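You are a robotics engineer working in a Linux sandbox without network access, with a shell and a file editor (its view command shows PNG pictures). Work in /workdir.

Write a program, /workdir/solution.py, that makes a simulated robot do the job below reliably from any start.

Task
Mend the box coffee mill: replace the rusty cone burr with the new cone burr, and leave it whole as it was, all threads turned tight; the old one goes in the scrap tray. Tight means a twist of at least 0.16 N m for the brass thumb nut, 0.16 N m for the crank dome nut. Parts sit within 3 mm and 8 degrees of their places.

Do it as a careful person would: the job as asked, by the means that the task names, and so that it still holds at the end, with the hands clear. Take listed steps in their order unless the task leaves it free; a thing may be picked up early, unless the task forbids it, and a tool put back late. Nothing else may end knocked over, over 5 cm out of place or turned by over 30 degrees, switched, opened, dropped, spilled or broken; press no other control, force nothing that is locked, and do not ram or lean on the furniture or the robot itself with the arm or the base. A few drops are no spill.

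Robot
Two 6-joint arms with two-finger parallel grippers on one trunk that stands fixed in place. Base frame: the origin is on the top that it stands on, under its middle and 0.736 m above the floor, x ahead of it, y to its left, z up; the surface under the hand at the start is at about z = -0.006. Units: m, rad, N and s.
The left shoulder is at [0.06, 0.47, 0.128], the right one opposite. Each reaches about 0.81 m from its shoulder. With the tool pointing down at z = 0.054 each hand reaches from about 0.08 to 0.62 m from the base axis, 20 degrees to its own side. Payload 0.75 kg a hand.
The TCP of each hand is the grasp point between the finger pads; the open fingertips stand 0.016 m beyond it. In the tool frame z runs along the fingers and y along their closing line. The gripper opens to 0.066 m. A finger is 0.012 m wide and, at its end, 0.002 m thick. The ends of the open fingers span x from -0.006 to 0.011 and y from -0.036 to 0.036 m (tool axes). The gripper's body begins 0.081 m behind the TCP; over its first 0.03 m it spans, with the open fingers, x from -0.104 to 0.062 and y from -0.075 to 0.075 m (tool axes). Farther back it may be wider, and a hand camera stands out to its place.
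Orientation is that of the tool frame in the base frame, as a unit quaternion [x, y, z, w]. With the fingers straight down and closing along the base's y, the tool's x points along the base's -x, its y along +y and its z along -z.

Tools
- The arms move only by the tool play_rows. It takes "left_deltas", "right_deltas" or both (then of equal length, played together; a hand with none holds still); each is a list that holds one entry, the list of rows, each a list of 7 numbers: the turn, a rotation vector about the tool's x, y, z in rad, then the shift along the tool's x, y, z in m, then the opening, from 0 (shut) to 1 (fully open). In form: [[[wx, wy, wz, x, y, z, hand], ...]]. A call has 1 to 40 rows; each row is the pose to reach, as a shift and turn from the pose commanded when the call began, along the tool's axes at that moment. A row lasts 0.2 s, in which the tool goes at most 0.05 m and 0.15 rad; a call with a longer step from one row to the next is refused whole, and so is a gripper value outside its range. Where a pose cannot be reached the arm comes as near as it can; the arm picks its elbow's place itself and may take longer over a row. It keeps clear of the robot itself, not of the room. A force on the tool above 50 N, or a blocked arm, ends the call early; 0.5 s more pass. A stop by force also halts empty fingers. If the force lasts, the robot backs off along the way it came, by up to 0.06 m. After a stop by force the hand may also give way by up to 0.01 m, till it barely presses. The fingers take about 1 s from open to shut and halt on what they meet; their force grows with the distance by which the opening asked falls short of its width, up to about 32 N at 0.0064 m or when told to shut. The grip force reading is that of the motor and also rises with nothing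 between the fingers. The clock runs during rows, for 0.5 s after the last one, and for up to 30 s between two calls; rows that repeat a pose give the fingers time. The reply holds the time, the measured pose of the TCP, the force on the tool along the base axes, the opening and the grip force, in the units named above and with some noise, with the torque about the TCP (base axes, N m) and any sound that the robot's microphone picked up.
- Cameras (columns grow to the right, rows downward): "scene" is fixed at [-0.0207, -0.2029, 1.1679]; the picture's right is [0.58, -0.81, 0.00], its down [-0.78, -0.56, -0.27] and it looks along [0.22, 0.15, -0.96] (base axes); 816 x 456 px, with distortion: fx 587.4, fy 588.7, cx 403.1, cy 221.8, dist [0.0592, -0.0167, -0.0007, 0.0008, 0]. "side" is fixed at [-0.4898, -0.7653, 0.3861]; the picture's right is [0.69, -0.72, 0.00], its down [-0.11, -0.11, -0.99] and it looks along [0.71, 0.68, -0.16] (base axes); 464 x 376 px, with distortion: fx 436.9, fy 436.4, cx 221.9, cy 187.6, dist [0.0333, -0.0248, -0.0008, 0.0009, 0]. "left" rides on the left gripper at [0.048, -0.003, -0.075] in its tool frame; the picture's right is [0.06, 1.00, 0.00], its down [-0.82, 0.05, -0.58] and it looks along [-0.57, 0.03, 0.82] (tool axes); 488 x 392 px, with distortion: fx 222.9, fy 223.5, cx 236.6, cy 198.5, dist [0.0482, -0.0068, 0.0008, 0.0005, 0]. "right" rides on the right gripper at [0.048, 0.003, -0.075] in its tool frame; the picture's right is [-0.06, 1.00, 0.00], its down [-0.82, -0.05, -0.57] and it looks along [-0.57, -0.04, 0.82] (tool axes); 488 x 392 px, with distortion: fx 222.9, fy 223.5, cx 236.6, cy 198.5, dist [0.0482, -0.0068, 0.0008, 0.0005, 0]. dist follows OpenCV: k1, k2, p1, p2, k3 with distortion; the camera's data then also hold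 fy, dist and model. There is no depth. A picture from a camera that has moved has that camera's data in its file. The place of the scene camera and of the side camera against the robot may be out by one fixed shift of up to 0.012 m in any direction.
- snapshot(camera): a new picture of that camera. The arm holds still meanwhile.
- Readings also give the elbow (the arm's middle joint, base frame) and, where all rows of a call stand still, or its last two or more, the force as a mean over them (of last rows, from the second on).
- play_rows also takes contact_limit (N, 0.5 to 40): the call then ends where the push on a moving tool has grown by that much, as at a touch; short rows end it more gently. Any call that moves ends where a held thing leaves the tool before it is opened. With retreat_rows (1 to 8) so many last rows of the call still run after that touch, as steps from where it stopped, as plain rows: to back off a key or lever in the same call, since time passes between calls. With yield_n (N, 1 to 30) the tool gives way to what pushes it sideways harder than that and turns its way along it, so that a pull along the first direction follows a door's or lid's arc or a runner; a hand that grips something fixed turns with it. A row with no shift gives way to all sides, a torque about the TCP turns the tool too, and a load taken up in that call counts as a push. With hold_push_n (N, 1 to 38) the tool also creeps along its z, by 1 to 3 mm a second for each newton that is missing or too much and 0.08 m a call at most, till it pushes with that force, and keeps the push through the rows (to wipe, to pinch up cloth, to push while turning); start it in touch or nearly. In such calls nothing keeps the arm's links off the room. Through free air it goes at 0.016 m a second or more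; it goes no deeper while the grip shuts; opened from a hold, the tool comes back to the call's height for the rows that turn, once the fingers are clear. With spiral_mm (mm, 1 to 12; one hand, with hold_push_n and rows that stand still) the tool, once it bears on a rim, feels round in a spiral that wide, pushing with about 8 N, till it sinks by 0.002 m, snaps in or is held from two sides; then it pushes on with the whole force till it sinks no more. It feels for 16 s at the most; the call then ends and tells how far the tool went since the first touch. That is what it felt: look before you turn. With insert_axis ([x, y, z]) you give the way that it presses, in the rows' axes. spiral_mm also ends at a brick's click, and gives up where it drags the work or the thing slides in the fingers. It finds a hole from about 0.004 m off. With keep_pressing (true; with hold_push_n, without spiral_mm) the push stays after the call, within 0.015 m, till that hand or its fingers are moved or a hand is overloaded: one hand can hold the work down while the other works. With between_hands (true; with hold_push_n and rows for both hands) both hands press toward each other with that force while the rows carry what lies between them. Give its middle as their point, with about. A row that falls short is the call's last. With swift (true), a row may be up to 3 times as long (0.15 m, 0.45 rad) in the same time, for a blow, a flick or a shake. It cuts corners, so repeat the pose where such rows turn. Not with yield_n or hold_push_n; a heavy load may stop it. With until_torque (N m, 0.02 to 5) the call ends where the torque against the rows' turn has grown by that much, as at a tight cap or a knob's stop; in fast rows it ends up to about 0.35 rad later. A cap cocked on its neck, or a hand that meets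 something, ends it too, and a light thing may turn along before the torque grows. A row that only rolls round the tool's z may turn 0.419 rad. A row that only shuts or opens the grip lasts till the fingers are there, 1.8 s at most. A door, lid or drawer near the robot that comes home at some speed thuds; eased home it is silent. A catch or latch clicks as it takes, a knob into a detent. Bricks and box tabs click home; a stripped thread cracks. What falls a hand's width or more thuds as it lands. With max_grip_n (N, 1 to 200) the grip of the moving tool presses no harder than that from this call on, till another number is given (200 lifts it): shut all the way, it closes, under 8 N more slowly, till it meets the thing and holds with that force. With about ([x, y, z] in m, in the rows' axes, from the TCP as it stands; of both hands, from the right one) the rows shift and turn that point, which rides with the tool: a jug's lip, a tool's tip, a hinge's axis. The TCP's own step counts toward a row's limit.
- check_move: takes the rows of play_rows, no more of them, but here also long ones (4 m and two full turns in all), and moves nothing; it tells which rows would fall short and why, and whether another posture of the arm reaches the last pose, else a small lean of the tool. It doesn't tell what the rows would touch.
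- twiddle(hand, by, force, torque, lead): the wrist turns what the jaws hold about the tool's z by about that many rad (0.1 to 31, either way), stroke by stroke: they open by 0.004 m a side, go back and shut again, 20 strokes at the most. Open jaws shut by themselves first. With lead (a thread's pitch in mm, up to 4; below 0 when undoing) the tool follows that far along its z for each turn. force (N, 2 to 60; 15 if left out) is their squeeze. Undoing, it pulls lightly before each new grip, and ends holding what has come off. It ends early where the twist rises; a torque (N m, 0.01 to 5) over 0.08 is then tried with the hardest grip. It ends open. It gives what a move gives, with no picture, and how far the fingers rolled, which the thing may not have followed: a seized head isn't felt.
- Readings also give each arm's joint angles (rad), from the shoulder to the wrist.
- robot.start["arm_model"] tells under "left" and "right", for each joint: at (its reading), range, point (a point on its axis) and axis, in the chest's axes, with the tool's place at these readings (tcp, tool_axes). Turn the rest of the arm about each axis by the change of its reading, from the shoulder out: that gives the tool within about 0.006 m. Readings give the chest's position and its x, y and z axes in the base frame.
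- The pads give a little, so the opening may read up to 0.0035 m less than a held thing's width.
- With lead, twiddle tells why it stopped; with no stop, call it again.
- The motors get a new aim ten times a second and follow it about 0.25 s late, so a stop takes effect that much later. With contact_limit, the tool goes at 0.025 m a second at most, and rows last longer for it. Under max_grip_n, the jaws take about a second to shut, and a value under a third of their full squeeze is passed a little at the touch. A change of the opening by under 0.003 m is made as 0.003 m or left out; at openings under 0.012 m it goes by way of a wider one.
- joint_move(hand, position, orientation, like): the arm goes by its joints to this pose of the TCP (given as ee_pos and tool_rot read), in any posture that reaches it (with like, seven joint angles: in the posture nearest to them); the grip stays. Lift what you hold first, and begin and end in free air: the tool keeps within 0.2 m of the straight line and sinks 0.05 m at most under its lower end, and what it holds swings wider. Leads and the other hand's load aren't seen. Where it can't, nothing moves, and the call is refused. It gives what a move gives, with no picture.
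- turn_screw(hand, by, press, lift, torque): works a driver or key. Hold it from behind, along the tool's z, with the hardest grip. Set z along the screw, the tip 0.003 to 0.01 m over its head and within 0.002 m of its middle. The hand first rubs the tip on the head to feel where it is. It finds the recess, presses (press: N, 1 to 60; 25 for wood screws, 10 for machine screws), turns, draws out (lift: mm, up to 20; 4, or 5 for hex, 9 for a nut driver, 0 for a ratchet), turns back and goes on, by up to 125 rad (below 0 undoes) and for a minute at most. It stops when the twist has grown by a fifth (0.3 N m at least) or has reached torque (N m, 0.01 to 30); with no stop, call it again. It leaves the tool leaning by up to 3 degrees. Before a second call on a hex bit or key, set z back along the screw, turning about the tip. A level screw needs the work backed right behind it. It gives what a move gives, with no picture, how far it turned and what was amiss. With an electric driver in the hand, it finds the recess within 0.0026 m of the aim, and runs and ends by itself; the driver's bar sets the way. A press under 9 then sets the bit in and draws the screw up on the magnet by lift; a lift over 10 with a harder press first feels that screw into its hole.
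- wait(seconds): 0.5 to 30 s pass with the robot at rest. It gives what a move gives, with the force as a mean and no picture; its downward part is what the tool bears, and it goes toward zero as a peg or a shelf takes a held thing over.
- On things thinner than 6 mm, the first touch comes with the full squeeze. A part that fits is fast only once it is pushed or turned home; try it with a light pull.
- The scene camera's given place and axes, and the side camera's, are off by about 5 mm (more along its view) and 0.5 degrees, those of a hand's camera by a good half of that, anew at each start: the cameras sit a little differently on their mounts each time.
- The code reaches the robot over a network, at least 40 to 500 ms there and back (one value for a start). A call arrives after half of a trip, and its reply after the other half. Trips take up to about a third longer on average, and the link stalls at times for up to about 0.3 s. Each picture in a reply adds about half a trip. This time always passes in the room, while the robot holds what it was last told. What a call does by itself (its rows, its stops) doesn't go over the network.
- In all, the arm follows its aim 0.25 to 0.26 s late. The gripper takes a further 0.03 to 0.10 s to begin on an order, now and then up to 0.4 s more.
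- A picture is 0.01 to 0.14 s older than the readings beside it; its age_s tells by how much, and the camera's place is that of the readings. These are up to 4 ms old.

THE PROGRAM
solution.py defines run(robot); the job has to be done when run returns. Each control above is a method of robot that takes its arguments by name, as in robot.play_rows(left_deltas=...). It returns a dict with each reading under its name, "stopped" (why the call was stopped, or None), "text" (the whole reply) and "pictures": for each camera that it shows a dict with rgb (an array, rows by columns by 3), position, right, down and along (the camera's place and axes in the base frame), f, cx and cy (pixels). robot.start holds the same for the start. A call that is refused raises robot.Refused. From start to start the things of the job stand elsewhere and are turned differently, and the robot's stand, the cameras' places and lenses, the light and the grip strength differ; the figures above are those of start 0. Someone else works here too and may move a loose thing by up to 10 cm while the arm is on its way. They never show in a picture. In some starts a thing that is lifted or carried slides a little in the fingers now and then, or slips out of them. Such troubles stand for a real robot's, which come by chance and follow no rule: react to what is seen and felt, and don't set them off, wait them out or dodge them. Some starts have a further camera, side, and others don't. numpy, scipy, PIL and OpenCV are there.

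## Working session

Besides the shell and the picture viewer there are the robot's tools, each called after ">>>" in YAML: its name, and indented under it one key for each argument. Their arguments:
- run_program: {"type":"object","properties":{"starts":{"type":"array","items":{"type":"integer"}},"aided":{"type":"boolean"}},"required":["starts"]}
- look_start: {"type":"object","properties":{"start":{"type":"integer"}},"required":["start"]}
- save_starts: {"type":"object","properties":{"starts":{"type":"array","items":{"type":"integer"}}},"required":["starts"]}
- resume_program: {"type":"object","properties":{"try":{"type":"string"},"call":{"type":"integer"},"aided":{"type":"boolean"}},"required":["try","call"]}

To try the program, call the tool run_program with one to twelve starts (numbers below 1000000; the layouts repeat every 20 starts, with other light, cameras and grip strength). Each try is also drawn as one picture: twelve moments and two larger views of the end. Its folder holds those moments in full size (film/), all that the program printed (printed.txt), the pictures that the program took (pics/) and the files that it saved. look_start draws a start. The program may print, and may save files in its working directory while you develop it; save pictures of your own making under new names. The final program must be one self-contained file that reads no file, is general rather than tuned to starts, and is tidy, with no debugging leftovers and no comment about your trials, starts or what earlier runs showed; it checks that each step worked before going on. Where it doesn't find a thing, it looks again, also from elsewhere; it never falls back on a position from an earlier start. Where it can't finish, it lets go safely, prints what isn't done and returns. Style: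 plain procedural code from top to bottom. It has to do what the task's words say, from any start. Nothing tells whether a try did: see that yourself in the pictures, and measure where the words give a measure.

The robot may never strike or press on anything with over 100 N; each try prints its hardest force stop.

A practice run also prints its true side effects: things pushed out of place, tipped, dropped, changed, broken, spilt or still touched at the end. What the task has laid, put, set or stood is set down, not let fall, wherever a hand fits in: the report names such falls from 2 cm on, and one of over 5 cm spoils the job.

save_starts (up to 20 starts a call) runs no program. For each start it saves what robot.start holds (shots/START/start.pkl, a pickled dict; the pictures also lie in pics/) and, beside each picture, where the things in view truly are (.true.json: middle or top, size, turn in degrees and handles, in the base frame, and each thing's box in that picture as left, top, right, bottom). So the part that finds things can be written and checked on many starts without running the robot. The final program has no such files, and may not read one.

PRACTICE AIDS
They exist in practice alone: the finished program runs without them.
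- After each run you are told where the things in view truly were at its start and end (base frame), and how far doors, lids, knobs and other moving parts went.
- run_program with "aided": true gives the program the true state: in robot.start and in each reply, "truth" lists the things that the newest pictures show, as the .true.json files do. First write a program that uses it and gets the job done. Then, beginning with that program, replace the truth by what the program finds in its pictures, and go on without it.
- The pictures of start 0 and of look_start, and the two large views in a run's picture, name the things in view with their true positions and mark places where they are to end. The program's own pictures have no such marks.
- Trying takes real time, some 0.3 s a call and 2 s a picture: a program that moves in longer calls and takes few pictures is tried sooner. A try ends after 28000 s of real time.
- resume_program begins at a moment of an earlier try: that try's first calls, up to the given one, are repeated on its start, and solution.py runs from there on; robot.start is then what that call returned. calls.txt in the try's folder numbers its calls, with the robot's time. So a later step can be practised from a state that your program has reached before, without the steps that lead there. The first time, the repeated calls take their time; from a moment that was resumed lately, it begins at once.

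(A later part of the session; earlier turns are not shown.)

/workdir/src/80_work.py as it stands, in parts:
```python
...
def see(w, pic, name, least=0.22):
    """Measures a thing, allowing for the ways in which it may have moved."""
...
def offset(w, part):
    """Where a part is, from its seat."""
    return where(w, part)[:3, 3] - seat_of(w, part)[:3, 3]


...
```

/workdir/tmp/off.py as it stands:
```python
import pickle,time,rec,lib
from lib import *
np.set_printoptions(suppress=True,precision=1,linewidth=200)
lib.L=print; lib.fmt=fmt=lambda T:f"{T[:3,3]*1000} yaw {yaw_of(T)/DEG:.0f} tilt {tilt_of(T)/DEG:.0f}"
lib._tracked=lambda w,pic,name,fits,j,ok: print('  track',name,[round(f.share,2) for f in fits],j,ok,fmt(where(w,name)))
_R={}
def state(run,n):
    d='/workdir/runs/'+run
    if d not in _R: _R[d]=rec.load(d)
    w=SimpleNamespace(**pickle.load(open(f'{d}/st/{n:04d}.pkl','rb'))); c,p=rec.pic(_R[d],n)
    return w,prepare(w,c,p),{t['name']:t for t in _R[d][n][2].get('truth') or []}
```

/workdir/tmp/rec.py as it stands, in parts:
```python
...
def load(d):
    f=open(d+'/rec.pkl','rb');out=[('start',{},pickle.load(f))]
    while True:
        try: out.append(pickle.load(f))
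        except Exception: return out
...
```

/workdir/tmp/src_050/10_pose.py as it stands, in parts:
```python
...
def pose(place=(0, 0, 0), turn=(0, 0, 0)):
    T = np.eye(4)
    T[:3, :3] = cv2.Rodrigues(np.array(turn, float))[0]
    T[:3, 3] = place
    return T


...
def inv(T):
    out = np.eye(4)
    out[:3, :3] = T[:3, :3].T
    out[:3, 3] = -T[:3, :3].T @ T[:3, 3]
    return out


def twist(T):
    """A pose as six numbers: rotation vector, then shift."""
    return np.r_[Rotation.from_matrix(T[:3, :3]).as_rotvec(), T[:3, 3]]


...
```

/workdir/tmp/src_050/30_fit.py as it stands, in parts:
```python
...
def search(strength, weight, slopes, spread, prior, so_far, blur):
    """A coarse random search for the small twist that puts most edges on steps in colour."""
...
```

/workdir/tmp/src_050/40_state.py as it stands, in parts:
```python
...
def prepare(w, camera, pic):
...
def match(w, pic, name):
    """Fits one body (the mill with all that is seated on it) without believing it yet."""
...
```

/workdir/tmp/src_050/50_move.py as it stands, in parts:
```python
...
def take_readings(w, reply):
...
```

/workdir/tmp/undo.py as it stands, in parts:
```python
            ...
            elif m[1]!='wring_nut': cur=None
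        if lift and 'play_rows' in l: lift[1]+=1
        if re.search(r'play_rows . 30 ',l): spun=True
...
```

```bash
cd /workdir && L=runs/050_start112/log.txt; n=$(grep -n '^\[216 ' $L | head -1 | cut -d: -f1); sed -n "$n,\$p" $L | sed 's/play_rows//; s/Tz.* w / w /' | cut -c1-170 | head -110
```

```text
[216 570s]   .  l 2 [  0.4  -1.4  -0.3  -0.2  -1.2 -16.1]  p [132.6  64.8 163.3] F [0.5, -2.1, -5.5]  w 0.0248 q6 0.658 
[217 570s] guess l mill OK  0.52 chi 0.2  [191.   16.3  -0. ] yaw 2.1 lean [-0.1  0. ] s 1.040 
[217 570s] see l mill OK  0.51 chi 0.6  [190.7  16.4  -0.2] yaw 2.1 lean [0. 0.] s 1.040 
[217 570s] >> set_down left near thumb nut table
[218 574s]   .  l 23 [  -1.5    1.2    2.  -130.3  254.4   69.5]  p [144.4  92.7 256.3] F [0.6, -5.7, 4.2]  w 0.0 q6 0.614 !{'stopped': 'stopped in row 6 (left hand): the
[218 574s] TROUBLE the near thumb nut has slipped out of the fingers ['attempt', 'put_aside', 'set_down', 'travel', 'play', 'send']
[218 574s] >> recover near thumb nut
[218 574s] >> clear_hands
[219 576s]   .  l 2 [0. 0. 0. 0. 0. 0.]  p [144.4  92.6 256.3] F [-0.6, -3.9, 2.7]  w 0.0141 q6 0.614 
[220 581s]   .  l 20 [ -2.1   0.7 -42.9 159.4 319.3 -74.8]  p [242.8 439.8 324.4] F [4.2, -1.3, 3.4]  w 0.0141 q6 0.176 
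[221 581s] >> find_again mill
[222 587s]   .  l 23 [   2.    -0.2   59.9   67.4 -412.8   51. ]  p [179.9  27.4 267.5] F [-3.5, 11.3, -6.4]  w 0.0658 q6 0.272 
[223 587s] see l mill OK  0.60 chi 0.4  [191.5  16.8  -0.2] yaw 2.2 lean [0. 0.] s 1.040 
[223 587s] >> find_again near thumb nut
[223 587s] >> find near thumb nut
[223 587s] >> confirm near thumb nut
[224 592s]   .  l 12 [ -0.2   0.7   0.5 136.8   4.8 125.9]  p [114.7 142.2 143.3] F [0.7, -0.7, 3.6]  w 0.0658 q6 0.367 
[225 592s] see l near thumb nut NO  0.16 chi 1.3  [155.2 100.6  12.6] yaw -39.4 lean [-36.4 -44.3]  
[225 592s] see l near thumb nut OK  0.43 chi 0.2  [234.9 150.5  -0.2] yaw 0.0 lean [0. 0.]  
[226 603s]   .  l 40 [ 25.7 -20.2  96.9 -63.5 155.2  68.1]  p [280.8 162.   76.9] F [1.1, -1.3, 3.1]  w 0.0658 q6 -2.217 
[227 604s]   .  l 1 [ 0.  -0.4  0.  12.3 -0.2 22.2]  p [281.3 160.7  51.9] F [1.2, -0.4, 3.9]  w 0.0658 q6 -2.25 
[228 604s] lies [225.3 163.2  13.2] yaw 44.5 lean [ 40.1 -40.9] 1.54 view -160 30 []
[229 612s]   .  l 26 [-30.3  -0.5 -52.2 -20.8 -44.6  10.2]  p [242.5 198.3  53.4] F [1.3, -0.4, 3.9]  w 0.0658 q6 -1.581 
[230 612s] lies [228.7 159.2  12.8] yaw 26.2 lean [ 25.3 -51.4] 1.98 view -100 30 []
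[230 612s] see l near thumb nut OK  0.45 chi 0.9  [228.9 161.9  14.2] yaw 25.4 lean [ 24.6 -51.8]  
[230 612s] >> put_aside near thumb nut
[231 620s]   .  l 31 [ -27.7   21.2  -97.3   68.6  -37.6 -357.1]  p [242.5 439.3 320.4] F [1.2, -0.9, -5.1]  w 0.0658 q6 0.183 
[232 620s] plan near thumb nut table left cost 166.8 other 201.4 heading 115 lean 90 (array([0.8, 0.3, 2. , 0.6, 1.1, 2.5]), np.float64(0.0))
[233 636s]   .  l 39 [ -20.    30.9 -111.7  -19.4 -271.5  237.3]  p [275.2 170.1  88.2] F [0.5, 0.1, 3.5]  w 0.0338 q6 2.548 
[234 636s] see l near thumb nut OK JUMP(0.19) 0.41 chi 2.5 [ 0.  19.3 -0.  -6.  -0.5 -4.2] [221.7 163.1  13.8] yaw 44.7 lean [ 40.3 -40.8]  
[235 638s]   .  l 4 [  0.1  10.2 -16.3 -13.1  11.5  41.6]  p [242.9 170.   50.5] F [6.8, -6.3, -3.1]  w 0.0338 q6 2.724 
[236 638s] see l near thumb nut OK  0.32 chi 0.4  [221.7 163.   13.6] yaw 45.0 lean [ 40.5 -40.5]  
[237 639s]   .  l 1 [-0.2 -0.6 -0.9 -2.6 -2.7 25.7]  p [242.  155.6  49.4] F [2.4, 3.0, 27.8]  w 0.0322 q6 2.71 
[238 641s]   .  l 6 [0.9 1.7 2.4 8.2 5.1 5. ]  p [241.9 146.8  49.3] F [-1.6, 7.1, 27.8]  w 0.032 q6 2.686 
[239 642s]   .  l 1 [  0.3  -0.4  -0.5  -1.3  -1.9 -14.1]  p [239.2 153.6  49.5] F [0.4, -1.6, 11.1]  w 0.0323 q6 2.707 
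[240 644s]   .  l 6 [-0.2 -1.  -1.2 -3.8 -5.3 21.1]  p [242.  147.1  48.9] F [-1.8, 7.0, 40.4]  w 0.0314 q6 2.697 
[241 645s]   .  l 1 [  0.5   2.2   1.9   8.9   6.  -27. ]  p [240.6 154.5  49.7] F [-1.2, -0.4, 5.4]  w 0.0328 q6 2.716 
[242 647s]   .  l 6 [ -1.   -2.1  -2.  -10.   -6.6  27.7]  p [243.8 145.5  48.9] F [-1.8, 8.3, 41.9]  w 0.031 q6 2.681 
[243 648s]   .  l 1 [  1.    2.    2.    7.5   7.2 -28.5]  p [241.2 154.8  49.9] F [-0.6, -0.1, 5.9]  w 0.0326 q6 2.707 
[244 650s]   .  l 6 [ -0.6  -2.   -2.  -10.   -6.2  27.8]  p [243.5 147.3  48.9] F [-2.9, 8.6, 42.2]  w 0.031 q6 2.691 
[245 651s]   .  l 1 [  0.4   2.1   2.3   8.7   8.  -28.1]  p [242.6 152.8  49.7] F [-1.1, -0.5, 4.7]  w 0.0326 q6 2.707 
[246 653s]   .  l 6 [ -0.6  -2.5  -2.1 -13.   -6.8  28.1]  p [243.1 148.4  49.1] F [0.6, 6.2, 43.5]  w 0.031 q6 2.688 
[247 654s]   .  l 1 [  0.7   2.7   2.3  12.4   9.3 -29.1]  p [241.3 152.2  50. ] F [-2.4, -0.4, 4.2]  w 0.033 q6 2.714 
[248 656s]   .  l 6 [ -0.6  -2.6  -1.9 -12.6  -8.3  27.9]  p [243.  147.9  49.1] F [-3.4, 9.0, 42.1]  w 0.031 q6 2.686 
[249 657s]   .  l 1 [  0.4   2.3   1.8   9.1   7.8 -27.8]  p [241.3 153.   49.7] F [-1.9, -0.2, 6.3]  w 0.0326 q6 2.693 
[250 659s]   .  l 6 [ -0.4  -2.2  -2.3 -11.3  -6.9  26.5]  p [242.9 147.7  49.1] F [-0.1, 5.7, 40.7]  w 0.0312 q6 2.695 
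[250 659s] TROUBLE the left hand does not get to its place ['attempt', 'put_aside', 'pick_up', 'reach_for', 'close_in']
[250 659s] >> recover near thumb nut
[250 659s] >> clear_hands
[251 662s]   .  l 40 [  20.7  -32.2  127.6 -179.1  -27.9 -368.3]  p [239.  146.6 218.3] F [-1.3, -0.2, -4.6]  w 0.0338 q6 3.058 !{'left hand out of reach, approached as f
[251 662s] TROUBLE the left arm cannot get there ['attempt', 'recover', 'clear_hands', 'overview', 'travel', 'play', 'send']
[251 662s] >> recover near thumb nut
[251 662s] >> clear_hands
[252 663s]   .  l 39 [   3.4  -36.1  128.9 -185.7 -128.7 -210.6]  p [239.  147.  223.4] F [0.6, -0.7, -4.5]  w 0.0338 q6 3.061 !{'left hand out of reach, approached as fa
[252 663s] TROUBLE the left arm cannot get there ['attempt', 'recover', 'clear_hands', 'overview', 'travel', 'play', 'send']
[252 663s] >> recover near thumb nut
[252 663s] >> clear_hands
[253 671s]   .  l 39 [   3.4  -36.1  128.6 -187.1 -129.8 -205.3]  p [243.6 438.  322.9] F [3.4, -0.8, 1.3]  w 0.0338 q6 0.183 
[254 671s] >> find_again mill
[255 681s]   .  l 36 [   2.    -2.1  160.3   41.4 -421.9   52.7]  p [207.4  18.9 267.7] F [-5.1, 13.1, -7.8]  w 0.0658 q6 -1.527 
[256 681s] see l mill OK  0.50 chi 0.9  [191.6  17.   -0.1] yaw 2.2 lean [0. 0.] s 1.040 
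[256 681s] >> find_again near thumb nut
[256 681s] >> find near thumb nut
[256 681s] >> confirm near thumb nut
[257 686s]   .  l 19 [   0.6    0.5  -60.3   72.9 -148.6  126.4]  p [227.2 178.5 142. ] F [0.4, -0.3, 4.6]  w 0.0658 q6 -0.686 
[258 686s] see l near thumb nut OK  0.55 chi 0.3  [198.9 131.   13.1] yaw 35.5 lean [ 33.3 -46.6]  
[259 696s]   .  l 30 [-14.1 -27.3 -57.8 -40.3 -60.7  83.5]  p [159.  147.7  57.5] F [0.3, -0.8, 3.6]  w 0.0658 q6 1.342 
[260 696s] lies [198.7 128.6  12.3] yaw 36.9 lean [ 34.4 -45.8] 1.18 view -40 30 []
[261 706s]   .  l 40 [  46.2    3.    87.1 -128.9   53.2  -96.4]  p [242.8 149.9 204.3] F [-0.9, -0.3, 3.7]  w 0.0658 q6 -1.688 
[262 708s]   .  l 6 [  0.2  -2.3   0.   69.   -1.7 132.8]  p [242.5 149.1  58.2] F [0.7, -1.0, 2.5]  w 0.0658 q6 -1.976 
[263 708s] lies [198.4 130.   12.3] yaw 36.9 lean [ 34.4 -45.8] 1.67 view -140 30 []
[263 708s] see l near thumb nut OK  0.57 chi 0.7  [198.  129.5  11.4] yaw 36.9 lean [ 34.4 -45.8]  
[263 708s] >> put_aside near thumb nut
[264 719s]   .  l 40 [ -37.1   13.5 -135.9   33.  -219.1 -326.2]  p [244.1 440.3 319.3] F [3.6, -0.5, 3.4]  w 0.0658 q6 0.171 
[265 719s] plan near thumb nut table left cost 170.3 other 202.1 heading -53 lean 50 (array([ 1. ,  0.7,  1.4,  0.4,  1.8, -0.3]), np.float64(0.0))
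[266 731s]   .  l 25 [   9.4   49.6   61.   -13.  -356.   251.9]  p [264.8  87.6  95.1] F [-7.9, 11.4, 31.4]  w 0.0363 q6 -0.197 
[267 731s] see l near thumb nut OK JUMP(0.28) 0.36 chi 1.3 [-0.   6.6 -0.  -3.1 -0.2 -7.7] [190.9 133.8  11.3] yaw 43.5 lean [ 39.5 -41.5]  
[268 733s]   .  l 4 [ -0.9 -10.1  -4.   13.9 -16.4  17.7]  p [260.9  92.2  97.9] F [18.9, -12.8, 35.0]  w 0.0355 q6 -0.14 
[269 733s] see l near thumb nut OK  0.24 chi 0.7  [190.8 134.1  11.3] yaw 44.3 lean [ 40. -41.]  
[270 735s]   .  l 4 [ 0.2  3.7  1.4  3.7 -4.9 38.9]  p [256.4  93.4  98.5] F [-4.3, 4.3, -0.2]  w 0.0339 q6 -0.159 !{'stopped': 'stopped in row 4 (left hand): the force o
[270 735s] TROUBLE stopped in row 4 (left hand): the force on the tool passed its limit at 64 N (the readings are from after the stop); the commanded pose is now the meas
[270 735s] >> recover near thumb nut
[270 735s] >> clear_hands
[271 741s]   .  l 24 [ -18.8  -35.2  -55.6  372.3   71.1 -168.3]  p [243.2 439.5 326.1] F [3.3, -0.7, 4.7]  w 0.0338 q6 0.18 
[272 741s] >> find_again mill
[273 748s]   .  l 23 [   3.     1.3   40.3   78.7 -417.3   47.2]  p [170.2  23.8 269.6] F [-2.9, 13.5, -7.8]  w 0.0658 q6 0.634 
[274 748s] see l mill OK  0.59 chi 0.4  [191.7  16.8  -0.2] yaw 2.2 lean [0. 0.] s 1.040 
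[274 748s] >> find_again near thumb nut
[274 748s] >> find near thumb nut
[274 748s] >> confirm near thumb nut
[275 752s]   .  l 13 [ -1.1   0.1  -0.  111.  100.  127.6]  p [148.5 166.4 143.1] F [0.2, -1.4, 3.2]  w 0.0658 q6 0.6 
[276 752s] see l near thumb nut OK  0.58 chi 0.5  [199.4 128.4  11.8] yaw 35.9 lean [ 33.6 -46.4]  
[277 764s]   .  l 40 [ 30.3 -16.6 116.2 -98.2  39.3  17.1]  p [249.6 133.9 127.6] F [0.6, -1.1, 2.7]  w 0.0658 q6 -2.061 
[278 765s]   .  l 3 [ 0.1 -1.2  0.  35.7 -0.7 66.4]  p [255.  136.   85.6] F [-1.2, 3.2, -0.6]  w 0.0653 q6 -2.286 !{'stopped': 'stopped in row 3 (left hand): the force o
[278 765s] TROUBLE stopped in row 3 (left hand): the force on the tool passed its limit at 55 N (the readings are from after the stop); the commanded pose is now the meas
[279 767s]   .  l 2 [0. 0. 0. 0. 0. 0.]  p [254.7 136.   85.7] F [-1.4, 3.2, 2.5]  w 0.0653 q6 -2.286 
[280 776s]   .  l 40 [ -39.1   16.2 -152.1  -64.4 -256.7 -268.4]  p [248.5 425.9 324.9] F [4.6, -1.3, 3.1]  w 0.0659 q6 0.079 
[281 778s]   .  l 5 [-1.  -0.5 -8.5  8.2 10.1 -2. ]  p [241.  438.3 326.1] F [4.3, -2.2, 4.2]  w 0.0659 q6 0.187 
[282 779s]   .  r 1 [-0.1  0.5 -0.4 -0.7  1.3  2.7]  p [ 241.9 -444.5  318.4] F [0.1, 0.4, 5.5]  w 0.0659 q6 0.222 
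[283 780s]   .  r 2 [0. 0. 0. 0. 0. 0.]  p [ 242.3 -444.5  318. ] F [0.9, -0.3, 2.3]  w 0.0659 q6 0.223 
[284 781s]   .  r 3 [ 0.2 -0.6  0.4 -1.6 -0.3 -5.9]  p [ 242.8 -444.1  319.8] F [-3.4, -0.9, -7.6]  w 0.0659 q6 0.229 
[284 781s] real 1093.9861857891083 cpu 111.631157658
```

```bash
cd /workdir && cat > tmp/mont.py <<'X'
import sys,glob,cv2,numpy as np
run=sys.argv[1]; ims=[]
for n in sys.argv[2:]:
    r=run
    if ':' in n: r,n=n.split(':')
    f=glob.glob(f'/workdir/runs/{r}/ov/{int(n):04d}_*')[0]; im=cv2.imread(f)
    if f.endswith('_s.jpg'): im=im[50:750,350:1220]
    im=cv2.resize(im,(500,400),interpolation=cv2.INTER_AREA); cv2.putText(im,n,(5,20),0,.7,(0,0,255),2); ims.append(im)
c=3 if len(ims)!=4 else 2
while len(ims)%c: ims.append(ims[0]*0)
cv2.imwrite('/workdir/tmp/v.jpg',np.vstack([np.hstack(ims[i:i+c]) for i in range(0,len(ims),c)]))
X
python3 tmp/mont.py 050_start112 225 232 236 258 265 267
```

```text
(no output)
```

View /workdir/tmp/v.jpg

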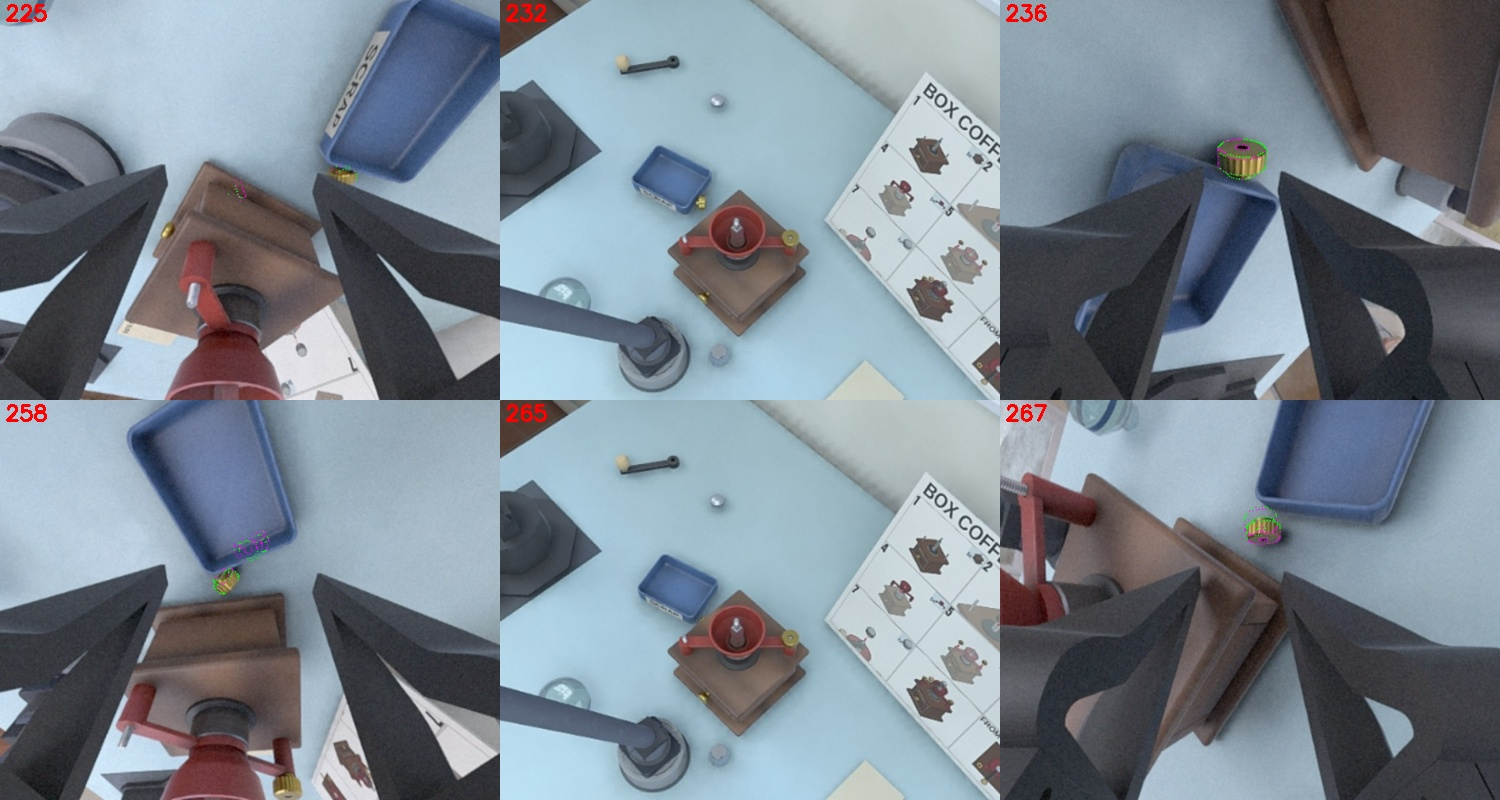

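```bash
cd /workdir && sh() { L=runs/$1/log.txt; awk -v a=$2 -v b=$3 '{n=substr($1,2)+0} n>=a&&n<=b' $L | sed "s/play_rows//; s/{'spiral_mm.*]} p/SPIRAL p/; s/{'hold.*]} p/PUSH p/; s/ lean \[0. 0.\] s.*//; s/q6.*!/!/; s/ q6.*//; s/stopped in row.*first touch//" | cut -c1-150; }; sh 050_start114 660 681; echo; sh 050_start117 786 790;  sh 050_start117 827 834; python3 tmp/mont.py 050_start114 662 664 666 050_start117:790 050_start117:831 050_start117:834 2>&1 | tail -1
```

```text
[660 1619s] see r mill OK  0.66 chi 1.0  [210.7 -14.6  -3.1] yaw -7.7
[660 1619s] see r crank OK  0.41 chi 0.8  rel 0.1d [-0.2 -0.  30.1] tilt 0.4  
[661 1621s]   .  r 1 [-0.3 -0.3 -0.   0.7 -1.   2.9]  p [210.5 -11.2 206.5] F [3.1, 10.8, 3.9] Tz -0.03 w 0.0204
[662 1641s]   .  r 2 [0. 0. 0. 0. 0. 0.] SPIRAL p [214.  -13.2 177. ] F [-5.3, -10.1, -2.3] Tz 0.02 w 0.0204 !{'the right tool went since the first to
[663 1641s] see r mill OK  0.61 chi 1.6  [209.8 -15.   -3.1] yaw -6.8
[663 1641s] see r crank OK  0.29 chi 0.7  rel 0.0d [ 4.4 -0.7 -0.8] tilt 1.1  
[664 1643s]   .  r 2 [-0.5 -1.5  0.1 -5.1  0.7  3.1]  p [214.2 -13.3 176.9] F [-2.6, -5.4, 2.1] Tz 0.05 w 0.0204
[664 1643s] BEAR 0.05
[665 1643s] see r mill OK  0.61 chi 0.6  [209.3 -15.2  -3.1] yaw -6.7
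[665 1643s] see r crank OK  0.33 chi 0.6  rel -0.9d [ 4.7 -0.6 -0.7] tilt 1.7  
[666 1645s]   .  r 2 [  0.6   0.3   0.2   1.8  -1.1 -47.1]  p [215.8 -16.  216.5] F [-4.3, -12.7, -7.1] Tz 0.0 w 0.0204
[667 1647s]   .  r 3 [-0.9  1.3 -1.5 -8.2 -2.5 13. ]  p [210.6 -11.5 208. ] F [1.3, 1.6, 3.1] Tz -0.01 w 0.0204
[668 1647s] see r mill OK  0.70 chi 1.0  [208.7 -14.7  -3.1] yaw -6.7
[668 1647s] see r crank OK  0.40 chi 0.8  rel -0.1d [ 2.4  0.6 29.7] tilt 0.6  
[669 1649s]   .  r 1 [ 0.6 -0.8  0.  -2.1  1.9 -7.9]  p [208.7 -12.2 207.4] F [2.8, 9.0, 2.2] Tz -0.03 w 0.0204
[670 1649s] see r mill OK  0.69 chi 0.7  [208.7 -14.5  -3.1] yaw -6.7
[670 1649s] see r crank OK  0.40 chi 0.4  rel -0.0d [-0.1 -0.1 29.7] tilt 0.6  
[671 1666s]   .  r 2 [0. 0. 0. 0. 0. 0.] SPIRAL p [213.9 -13.9 177.4] F [-2.5, -4.6, -2.9] Tz 0.05 w 0.0204 !{'stopped': 'stopped in row 2 (right hand
[672 1666s] see r mill OK  0.62 chi 1.0  [207.9 -14.9  -3.1] yaw -6.7
[672 1666s] see r crank OK  0.31 chi 2.4  rel 0.3d [ 6.1 -0.9 -0.9] tilt 1.7  
[673 1668s]   .  r 2 [-1.1 -1.9  0.5 -6.   0.1  9.4]  p [214.  -13.9 177.2] F [-1.2, -7.4, 4.7] Tz 0.04 w 0.0204
[673 1668s] BEAR 0.05
[674 1668s] see r mill OK  0.59 chi 0.9  [207.1 -14.5  -3.1] yaw -6.7
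[674 1668s] see r crank OK  0.30 chi 1.2  rel -0.7d [ 6.5 -0.9 -1.1] tilt 2.3  
[675 1670s]   .  r 2 [  1.1   0.5   0.2   1.5  -1.5 -51. ]  p [210.1 -14.6 219.3] F [-3.4, -12.7, -6.0] Tz 0.01 w 0.0204
[676 1672s]   .  r 3 [-2.1  1.2 -0.5 -4.  -2.4 11.8]  p [206.3 -11.  207.4] F [-4.1, -13.4, -6.5] Tz 0.01 w 0.0204
[677 1672s] see r mill OK  0.65 chi 1.1  [207.9 -14.8  -3.1] yaw -6.7
[677 1672s] see r crank OK  0.38 chi 0.9  rel 0.2d [-2.1  1.2 29.6] tilt 0.2  
[678 1674s]   .  r 1 [ 0.1  0.7  0.2  2.8  3.1 -4.1]  p [209.  -11.4 206.3] F [2.1, 7.1, 0.6] Tz 0.0 w 0.0204
[679 1674s] see r mill OK  0.68 chi 0.4  [207.8 -14.8  -3.1] yaw -6.7
[679 1674s] see r crank OK  0.38 chi 0.7  rel 0.1d [ 0.6  0.1 28.3] tilt 0.8  
[680 1690s]   .  r 2 [0. 0. 0. 0. 0. 0.] SPIRAL p [202.1  -3.  184.9] F [2.3, 5.7, 5.5] Tz 0.0 w 0.0204 !{'stopped': 'stopped in row 2 (right hand): i
[681 1690s] see r mill OK  0.65 chi 0.4  [207.9 -14.8  -3.1] yaw -6.7
[681 1690s] see r crank NO  0.08 chi 1.2  rel 0.5d [-5.8  9.3  6.6] tilt 0.8  
[681 1690s] TROUBLE the crank is not where it was expected ['attempt', 'fit_part', 'feel_for_pin', 'look']
[681 1690s] >> recover crank
[681 1690s] >> clear_hands
[681 1690s] >> lift_off right crank

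[786 1474s] see l mill OK  0.58 chi 0.5  [239.8  32.5  -3.8] yaw 9.6
[786 1474s] see l crank OK  0.30 chi 0.2  rel -0.2d [-1.2 -1.2 29.7] tilt 0.6  
[787 1475s]   .  l 1 [ 0.2  0.5 -0.3  1.8 -0.8 -0. ]  p [240.2  30.1 211.8] F [1.5, -2.9, 0.1] Tz 0.0 w 0.0199
[788 1475s] see l mill OK  0.59 chi 0.8  [240.2  32.3  -3.8] yaw 9.6
[788 1475s] see l crank OK  0.30 chi 0.4  rel 0.1d [-0.5  0.  29.6] tilt 0.5  
[789 1495s]   .  l 2 [0. 0. 0. 0. 0. 0.] SPIRAL p [240.1  28.7 180.9] F [-5.3, 11.4, 3.4] Tz 0.0 w 0.0199 !{'the left tool went since the first touch'
[790 1495s] see l mill OK  0.58 chi 2.0  [240.2  31.7  -3.8] yaw 9.5
[790 1495s] see l crank NO  0.22 chi 1.4  rel -0.3d [-0.2 -0.3 -1.5] tilt 1.0  
[790 1495s] TROUBLE the crank is not where it was expected ['attempt', 'fit_part', 'feel_for_pin', 'look']
[790 1495s] >> recover crank
[790 1495s] >> clear_hands
[790 1495s] >> lift_off left crank
[827 1569s] see l mill OK  0.68 chi 0.5  [239.2  32.   -3.8] yaw 9.5
[827 1569s] see l crank OK  0.35 chi 0.4  rel -0.1d [-1.4 -0.4 27.8] tilt 0.7  
[828 1570s]   .  l 1 [ 0.1  0.7 -0.1  2.3 -0.5 -0. ]  p [237.8  29.2 207.8] F [1.9, -4.5, -0.3] Tz -0.01 w 0.0199
[829 1570s] see l mill OK  0.70 chi 0.4  [239.5  31.9  -3.8] yaw 9.5
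[829 1570s] see l crank OK  0.36 chi 0.4  rel -0.0d [-0.3 -0.3 27.8] tilt 0.6  
[830 1590s]   .  l 2 [0. 0. 0. 0. 0. 0.] SPIRAL p [238.   30.6 179.4] F [-4.8, 12.8, 7.5] Tz -0.04 w 0.0199 !{'the left tool went since the first touc
[831 1590s] see l mill OK  0.69 chi 3.4  [239.6  33.2  -3.8] yaw 9.8
[831 1590s] see l crank OK  0.26 chi 1.0  rel 0.1d [-0.2 -1.2 -0.5] tilt 0.8  
[831 1590s] >> let_go left crank mill
[832 1591s]   .  l 2 [0. 0. 0. 0. 0. 0.]  p [236.3  26.7 172.8] F [-1.7, 5.5, 1.2] Tz -0.06 w 0.0339
[833 1593s]   .  l 4 [ -1.5   0.1   0.8  -3.    1.  -51.4]  p [237.1  25.8 214.3] F [-0.8, 2.2, -5.2] Tz 0.03 w 0.0339
[834 1593s] see l mill OK  0.67 chi 1.6  [238.7  34.5  -3.8] yaw 9.8
[834 1593s] see l crank NO  0.02 chi 0.8  rel 0.1d [0. 0. 0.] tilt 0.0  
[834 1593s] TROUBLE the crank has not stayed on the mill ['attempt', 'fit_part', 'let_go']
[834 1593s] >> recover crank
[834 1593s] >> clear_hands
IndexError: list index out of range
```

```bash
cd /workdir && python3 tmp/mont.py 050_start114 660 663 674 050_start117:790 050_start117:831 050_start117:834
```

```text
(no output)
```

View /workdir/tmp/v.jpg

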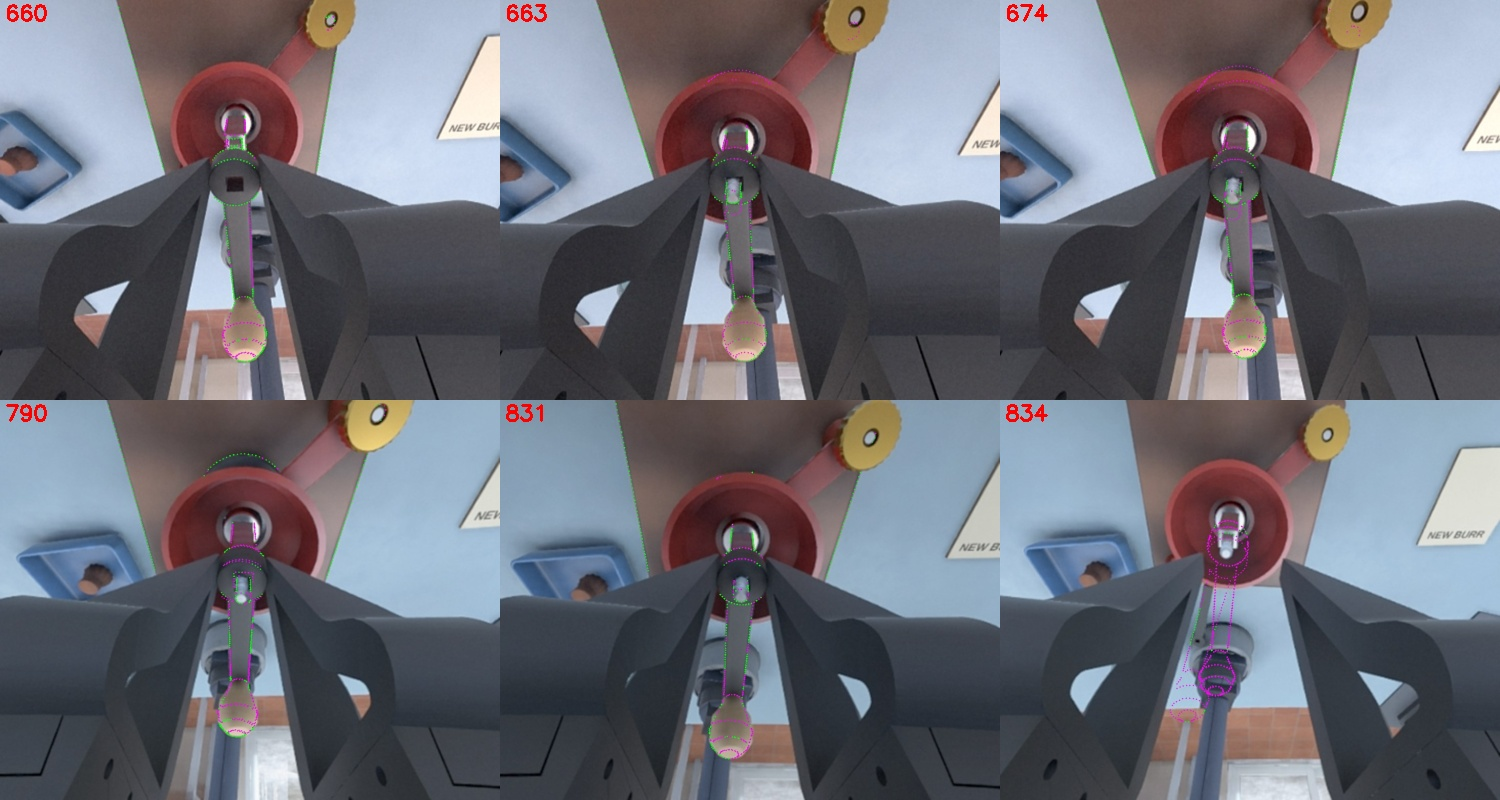

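```bash
cd /workdir/tmp && export OMP_NUM_THREADS=1 && cat > rel.py <<'X'
import sys,glob,re,numpy as np
P=lambda l:np.array(re.search(r' p \[([^\]]+)\]',l)[1].split(),float)
Fz=[]
for r in sys.argv[1:]:
  for d in sorted(glob.glob(f'/workdir/runs/{r}_*')):
    out=[];cur=None;last=None
    for l in open(d+'/log.txt'):
        m=re.search(r'>> feel_for_pin \w+ (\w+)',l)
        if m: cur=m[1]
        if 'play_rows' in l:
            if 'hold_push' not in l and d[-3:]!='112': Fz.append((float(re.search(r' F \[[^,]+,[^,]+,([^\]]+)',l)[1]),d[-3:],l.split()[0]))
            if cur and float(re.search(r' w (\S+)',l)[1])>0.03:
                x=P(l)-P(last); out.append(f'{cur[0]} {np.hypot(*x[:2]):.1f},{x[2]:.1f}'); cur=None
            last=l
    print(d[-3:],' | '.join(out))
print(sorted(Fz)[::-1][:14])
X
python3 rel.py 046 050
cat > e6.py <<'X'
from off import *
import glob,re,off,sys
lib._tracked=lambda *a:None
for d in sorted(glob.glob('/workdir/runs/046_*')+glob.glob('/workdir/runs/050_*')):
    run=d.split('/')[-1]; L=open(d+'/log.txt').read().splitlines(); cur=None; ends=[]
    for l in L:
        m=re.match(r'\[(\d+) \d+s\] >> feel_for_pin (\w+) (crank|dome nut)',l)
        if m: cur=(int(m[1]),m[2],m[3])
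        if cur and 'spiral_mm' in l: ends.append((*cur,int(l.split()[0][1:])+1)); cur=None
    out=[]
    for a,hand,part,b in ends:
        res=[]
        for seat in (0,1):
            w,pic,_=state(run,a); R=off._R[d]
            if seat: w.seated|={'hopper','near thumb nut','far thumb nut'}
            offs=[]
            for n in range(a,b+1):
                if R[n][0]=='snapshot':
                    pic=prepare(w,*rec.pic(R,n)); see(w,pic,'mill'); see(w,pic,part); offs.append(offset(w,part)*1000)
                else: take_readings(w,R[n][2])
            res.append(offs)
        out.append(f"{part[0]} pre{np.hypot(*(res[0][-2]-res[1][-2])[:2]):.1f} {np.hypot(*res[0][-1][:2]):.1f},{res[0][-1][2]:.1f}>{np.hypot(*res[1][-1][:2]):.1f},{res[1][-1][2]:.1f}")
    print(run[-3:],' | '.join(out),flush=True); off._R.clear()
X
python3 e6.py
```

```text
t80 n 0.0,0.0 | f 0.5,-0.1
t81 n 4.4,-4.6 | f 0.3,0.0 | c 0.0,0.0 | d 5.7,-0.4
t82 n 1.2,-0.1 | f 0.0,0.0 | c 0.0,0.0 | d 0.7,0.0
t83 n 0.1,0.0 | f 0.1,0.0 | c 0.6,0.0 | d 6.0,-7.4
t84 n 0.4,0.0 | f 8.2,-2.9 | c 0.8,0.2 | d 6.5,-4.1
t85 n 0.3,-0.4 | f 0.1,0.0 | c 0.0,0.0 | d 0.1,0.0
t86 n 0.2,0.0 | f 0.1,-1.5 | c 2.7,-4.2 | d 0.2,0.0
t87 n 0.1,0.0 | f 0.3,0.0 | c 0.2,0.0 | c 0.1,0.0 | d 0.0,-0.2
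t88 n 0.3,0.0 | f 3.7,-3.0 | c 0.0,0.0 | d 0.4,0.0
t89 n 0.0,0.0 | f 0.6,-0.5 | c 349.0,-63.3 | c 0.1,0.0 | d 0.1,0.0
t90 n 7.2,-5.3 | f 1.6,-7.3 | c 0.4,-4.3 | d 1.4,-6.3
t91 n 0.3,0.0 | f 0.1,0.0 | c 0.4,0.0 | d 7.1,-6.4
100 n 0.9,-0.3 | f 0.5,0.0 | c 7.6,-1.1 | d 5.8,0.0
102 
103 n 0.9,-0.4 | f 1.4,-1.8 | c 6.3,-0.2 | d 1.5,-2.1
110 n 0.2,-1.0 | f 0.2,-0.1 | c 8.0,-4.0 | d 5.4,-3.2
112 
113 n 0.7,0.1 | f 0.1,0.0 | c 4.3,-7.1 | d 0.4,-0.8
114 n 1.2,-0.1 | f 0.9,-0.2 | c 0.1,-0.9 | c 4.7,-3.6 | d 0.4,0.0
115 n 0.1,0.0 | f 1.0,-1.7 | c 0.8,-0.3 | d 0.3,0.0
116 n 0.0,0.0 | f 0.0,0.1 | c 0.4,0.9 | d 6.6,-7.8
117 n 0.4,0.0 | f 5.5,-0.1 | c 0.3,-0.5 | c 4.3,-6.6 | c 2.5,0.4 | d 0.9,-0.1
118 n 4.8,-4.2 | f 0.6,-0.6 | c 0.9,1.1 | d 4.0,-4.2
119 n 0.9,-0.1 | f 4.8,-2.3 | c 0.3,-1.4 | d 2.3,-1.1
[(24.2, 't90', '[401'), (23.0, 't90', '[402'), (20.2, '117', '[872'), (18.5, '117', '[870'), (18.4, 't82', '[411'), (18.1, '110', '[139'), (17.0, '117', '[862'), (16.9, 't82', '[409'), (16.8, '114', '[793'), (16.7, 't83', '[618'), (16.2, '117', '[868'), (16.1, '117', '[864'), (15.9, 't84', '[607'), (15.8, '113', '[50')]
t80 
t81 c pre1.3 3.1,4.0>3.9,4.2 | d pre0.6 0.3,7.7>0.7,7.9
t82 c pre1.8 0.6,2.6>0.9,1.5 | d pre1.1 1.7,7.4>2.8,7.4
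t83 c pre1.1 0.5,1.2>1.1,1.4 | d pre0.3 0.3,7.0>0.1,7.1
t84 c pre1.2 0.8,-0.3>0.9,0.1 | d pre0.8 0.8,6.1>0.5,6.4
t85 c pre0.7 2.0,1.9>1.4,1.9 | d pre0.6 0.2,4.9>0.5,5.0
t86 c pre0.4 0.7,0.9>1.1,1.0 | d pre0.2 0.5,6.4>0.6,6.5
t87 c pre1.0 5.2,0.3>0.7,-0.7 | c pre1.5 0.4,0.1>0.8,-0.9 | d pre0.7 7.5,5.8>0.6,5.9
t88 c pre0.9 2.5,3.5>2.9,3.4 | d pre0.7 0.3,7.2>1.2,7.3
t89 c pre1.5 9.0,0.7>1.7,0.7 | c pre1.7 0.4,-0.1>2.0,0.2 | d pre1.2 0.4,6.4>1.6,6.4
t90 c pre0.7 1.4,0.4>1.3,0.5 | d pre0.9 0.2,6.5>1.1,6.7
t91 c pre1.2 1.7,1.9>2.6,1.7 | d pre0.4 1.2,7.7>0.7,7.8
100 c pre1.2 0.7,1.0>1.6,1.1 | d pre1.4 0.9,7.6>1.0,7.8
102 
103 c pre1.2 1.1,1.6>2.3,1.7 | d pre0.3 0.9,6.1>0.6,6.2
110 c pre1.1 0.3,0.7>1.1,0.8 | d pre0.3 2.8,5.4>2.7,5.2
112 
113 c pre1.1 1.6,-1.0>2.5,-1.2 | d pre0.9 0.7,7.4>1.0,7.5
114 c pre0.7 4.4,-0.8>1.3,-0.5 | c pre0.8 1.5,-0.7>1.1,-0.5 | d pre0.3 1.2,6.0>0.8,6.2
115 c pre0.7 2.9,3.6>3.6,3.7 | d pre0.4 0.5,5.5>0.7,5.5
116 c pre0.4 1.1,2.7>1.7,3.2 | d pre0.3 0.4,6.4>0.7,6.6
117 c pre0.3 0.4,-1.5>0.5,-1.2 | c pre1.1 1.2,-0.5>1.2,-0.2 | c pre0.9 3.5,3.7>4.2,3.8 | d pre0.2 0.3,6.7>0.3,6.9
118 c pre2.5 0.7,1.5>2.8,3.6 | d pre0.4 0.3,7.2>0.3,7.4
119 c pre0.7 1.6,2.2>1.8,1.6 | d pre0.6 0.6,8.1>0.1,8.4
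```

```bash
cd /workdir/tmp && export OMP_NUM_THREADS=1 && cat > e7.py <<'X'
from off import *
import glob,off
shown=0
for d in sorted(glob.glob('/workdir/runs/046_*')+glob.glob('/workdir/runs/050_*')):
    R=rec.load(d); out=[]
    for n in range(1,len(R)):
        k,a,rep=R[n]
        if 'spiral_mm' in a and not rep['stopped']:
            h='left' if 'left_deltas' in a else 'right'
            if not shown: print(rep['text']); shown=1
            T=lambda r:pose(r[h+'_ee_pos'],Rotation.from_quat(r[h+'_tool_rot']).as_rotvec())
            for m in range(n+1,min(n+4,len(R))):
                if R[m][0]=='play_rows' and R[m][2][h+'_gripper_width']>0.03:
                    x=twist(inv(T(rep))@T(R[m][2]))
                    j=n-1
                    while R[j][0]!='play_rows': j-=1
                    ax=np.array(a['insert_axis']); y=(inv(T(R[j][2]))@T(R[m][2]))[:3,3]; y=y-ax*y[2]/ax[2]
                    dq=(np.array(R[m][2][h+'_joint angles'])-rep[h+'_joint angles'])[[0,1,3,4,5]]
                    if np.hypot(*x[3:5])>0.003: print(d[-3:],h[0],'jump',x[3:]*1000,'from start',y[:2]*1000,'dq',dq*1000,'F',np.array(rep[h+'_ft_force'])@T(rep)[:3,:3],'T',np.array(rep[h+'_ft_torque'])@T(rep)[:3,:3]*10)
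                    break
X
python3 e7.py
```

```text
time_s: 1193.1
left_ee_pos: [0.2499, 0.4479, 0.3196]
left_tool_rot: [-0.004, 1.0, 0.027, 0.013]
left_ft_force: [5.3, -2.3, 4.9]
left_mean force: [5.18, -1.4, 5.27]
left_ft_torque: [-0.04, -0.01, 0.01]
left_gripper_width: 0.0344
left_gripper_force: 0.1
left_joint angles: [0.176, -0.511, 0.0, 1.742, -0.059, 1.895, 0.162]
left_elbow: [-0.0342, 0.4869, 0.419]
right_ee_pos: [0.2263, 0.0126, 0.151]
right_tool_rot: [0.925, -0.38, -0.003, -0.017]
right_ft_force: [2.5, 0.3, 16.0]
right_mean force: [1.36, -1.99, 7.36]
right_ft_torque: [-0.65, 0.11, 0.06]
right_gripper_width: 0.0245
right_gripper_force: 32.6
right_joint angles: [1.237, 0.532, 0.0, 1.058, 0.002, 1.517, -1.127]
right_elbow: [0.127, -0.278, 0.3559]
right joints allow a turn about the tool's z of: [4.189, -1.92]
the right tool went since the first touch: [0.0005, 0.0024, -0.0009]
chest position: [0.0001, -0.0, 0.1279]
chest axes: [[1.0, 0.0, 0.0001], [0.0, 1.0, 0.0], [-0.0001, 0.0, 1.0]]
t81 l jump [4.1 2.1 4.3] from start [7.4 4.7] dq [ 0.  0. 15.  0.  4.] F [-15.1  -7.   -5.6] T [-0.5  1.1  0.1]
t81 r jump [ 1.  -5.6  0.1] from start [ 3.4 -7.7] dq [-9. -2.  0. -7.  6.] F [-12.1   4.6  -6.6] T [1.6 2.9 0.6]
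t83 l jump [-4.3  3.5  7.7] from start [-5.8  5.9] dq [-11.  16.   4.  -2. -12.] F [  1.9   0.1 -16.1] T [-2.4  3.1 -0.2]
t84 r jump [ 8.1 -1.4  2.8] from start [14.3  2.1] dq [-14.   4.   5.  -3.  -5.] F [ -2.7  -4.2 -13.1] T [-4.1  1.2  0.1]
t84 l jump [-3.3  6.1  3.5] from start [-5.1  6.5] dq [-11.   0.  13.  -3. -19.] F [ -0.2  -3.2 -10.3] T [-0.2  2.7  0.2]
t88 r jump [-3.8  0.   2.9] from start [-1.4  2.2] dq [6. 5. 2. 8. 0.] F [  2.8  -4.4 -10.1] T [-3.4  1.8 -0.1]
t90 l jump [7.8 0.6 4.5] from start [10.8  2.1] dq [12. 12. -2.  9.  1.] F [-5.8 11.7 -5.3] T [2.1 2.4 0.7]
t91 l jump [-3.4  6.3  6.4] from start [-5.3  6.2] dq [-12.   5.  16.  -2. -24.] F [  0.9  -3.2 -17.3] T [-0.4  4.1  0.2]
100 l jump [7.6 1.5 0. ] from start [10.3  2.3] dq [15.  0.  4.  7.  9.] F [-4. -4. -2.] T [0.3 0.1 0.3]
100 l jump [ 3.1 -7.5 -0.1] from start [ 3.5 -8. ] dq [16. -2.  4. 12.  2.] F [ -8.1   2.5 -14.3] T [-0.6  2.8  2.3]
103 l jump [ 6.2  0.4 -0.5] from start [9.4 0.6] dq [ 8.  2.  0.  7. 14.] F [-1.3  3.5  3.2] T [ 2.9 -0.8 -0.2]
103 l jump [ 0.2 -4.7  1.9] from start [ 0.7 -2.1] dq [10.  5.  0.  0.  2.] F [  1.3   3.7 -14. ] T [0.9 4.  1.5]
110 l jump [-7.   2.6  4.9] from start [-5.2  2.4] dq [-14.   0.  14.  -5.  -7.] F [ -0.   -8.  -12.4] T [-2.9  2.8  0.1]
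113 r jump [4.6 1.7 6.7] from start [ 5.5 -5.6] dq [ -7.   2.  21.  -5. -16.] F [ -0.4  -6.  -13.4] T [-1.2  0.1  0.4]
114 r jump [-3.9 -2.8  3.4] from start [-7.3 -4.4] dq [ 7.  5.  0.  3. -7.] F [ 0.6  3.8 -7.4] T [-2.2 -0.4  0.3]
114 l jump [ 3.5  1.3 -0.1] from start [2.5 3.7] dq [-2.  0.  0. -5. 16.] F [-20.7   3.6 -11.2] T [ 3.1  2.3 -0.1]
116 l jump [-6.   3.5  7.1] from start [-8.5  2.9] dq [-11.  15.  -2.  -4.  -7.] F [ 6.5  2.5 -9.8] T [-0.9 -0.7 -0.5]
117 r jump [ 6.  -1.   0.1] from start [16.   3.5] dq [-9.  0.  0. -5.  2.] F [-0.5  8.8  5.6] T [ 4.1 -0.6  1.4]
117 l jump [-2.1  3.3  6.8] from start [0.3 1.1] dq [  7.  14.   0.   0. -13.] F [ -2.4 -13.4  -7.6] T [ 3.5 -1.   0.2]
118 r jump [ 4.1 -5.2  4.8] from start [ 3.1 -2.7] dq [-12.  10.  -2.  -1.  -7.] F [ 0.2  9.8 -6.6] T [-2.9  2.   2.9]
118 r jump [ 4.1 -4.8  4.1] from start [ 4.9 -4.5] dq [-7. 11. -2. -5. 26.] F [-15.3   2.  -15.9] T [-0.4  2.4 -0. ]
119 r jump [-4.2  2.6  2.4] from start [-1.8  7.6] dq [ 4. -1. 10.  7.  7.] F [ 1.7 -4.9 -3. ] T [3.  1.5 0.1]
```

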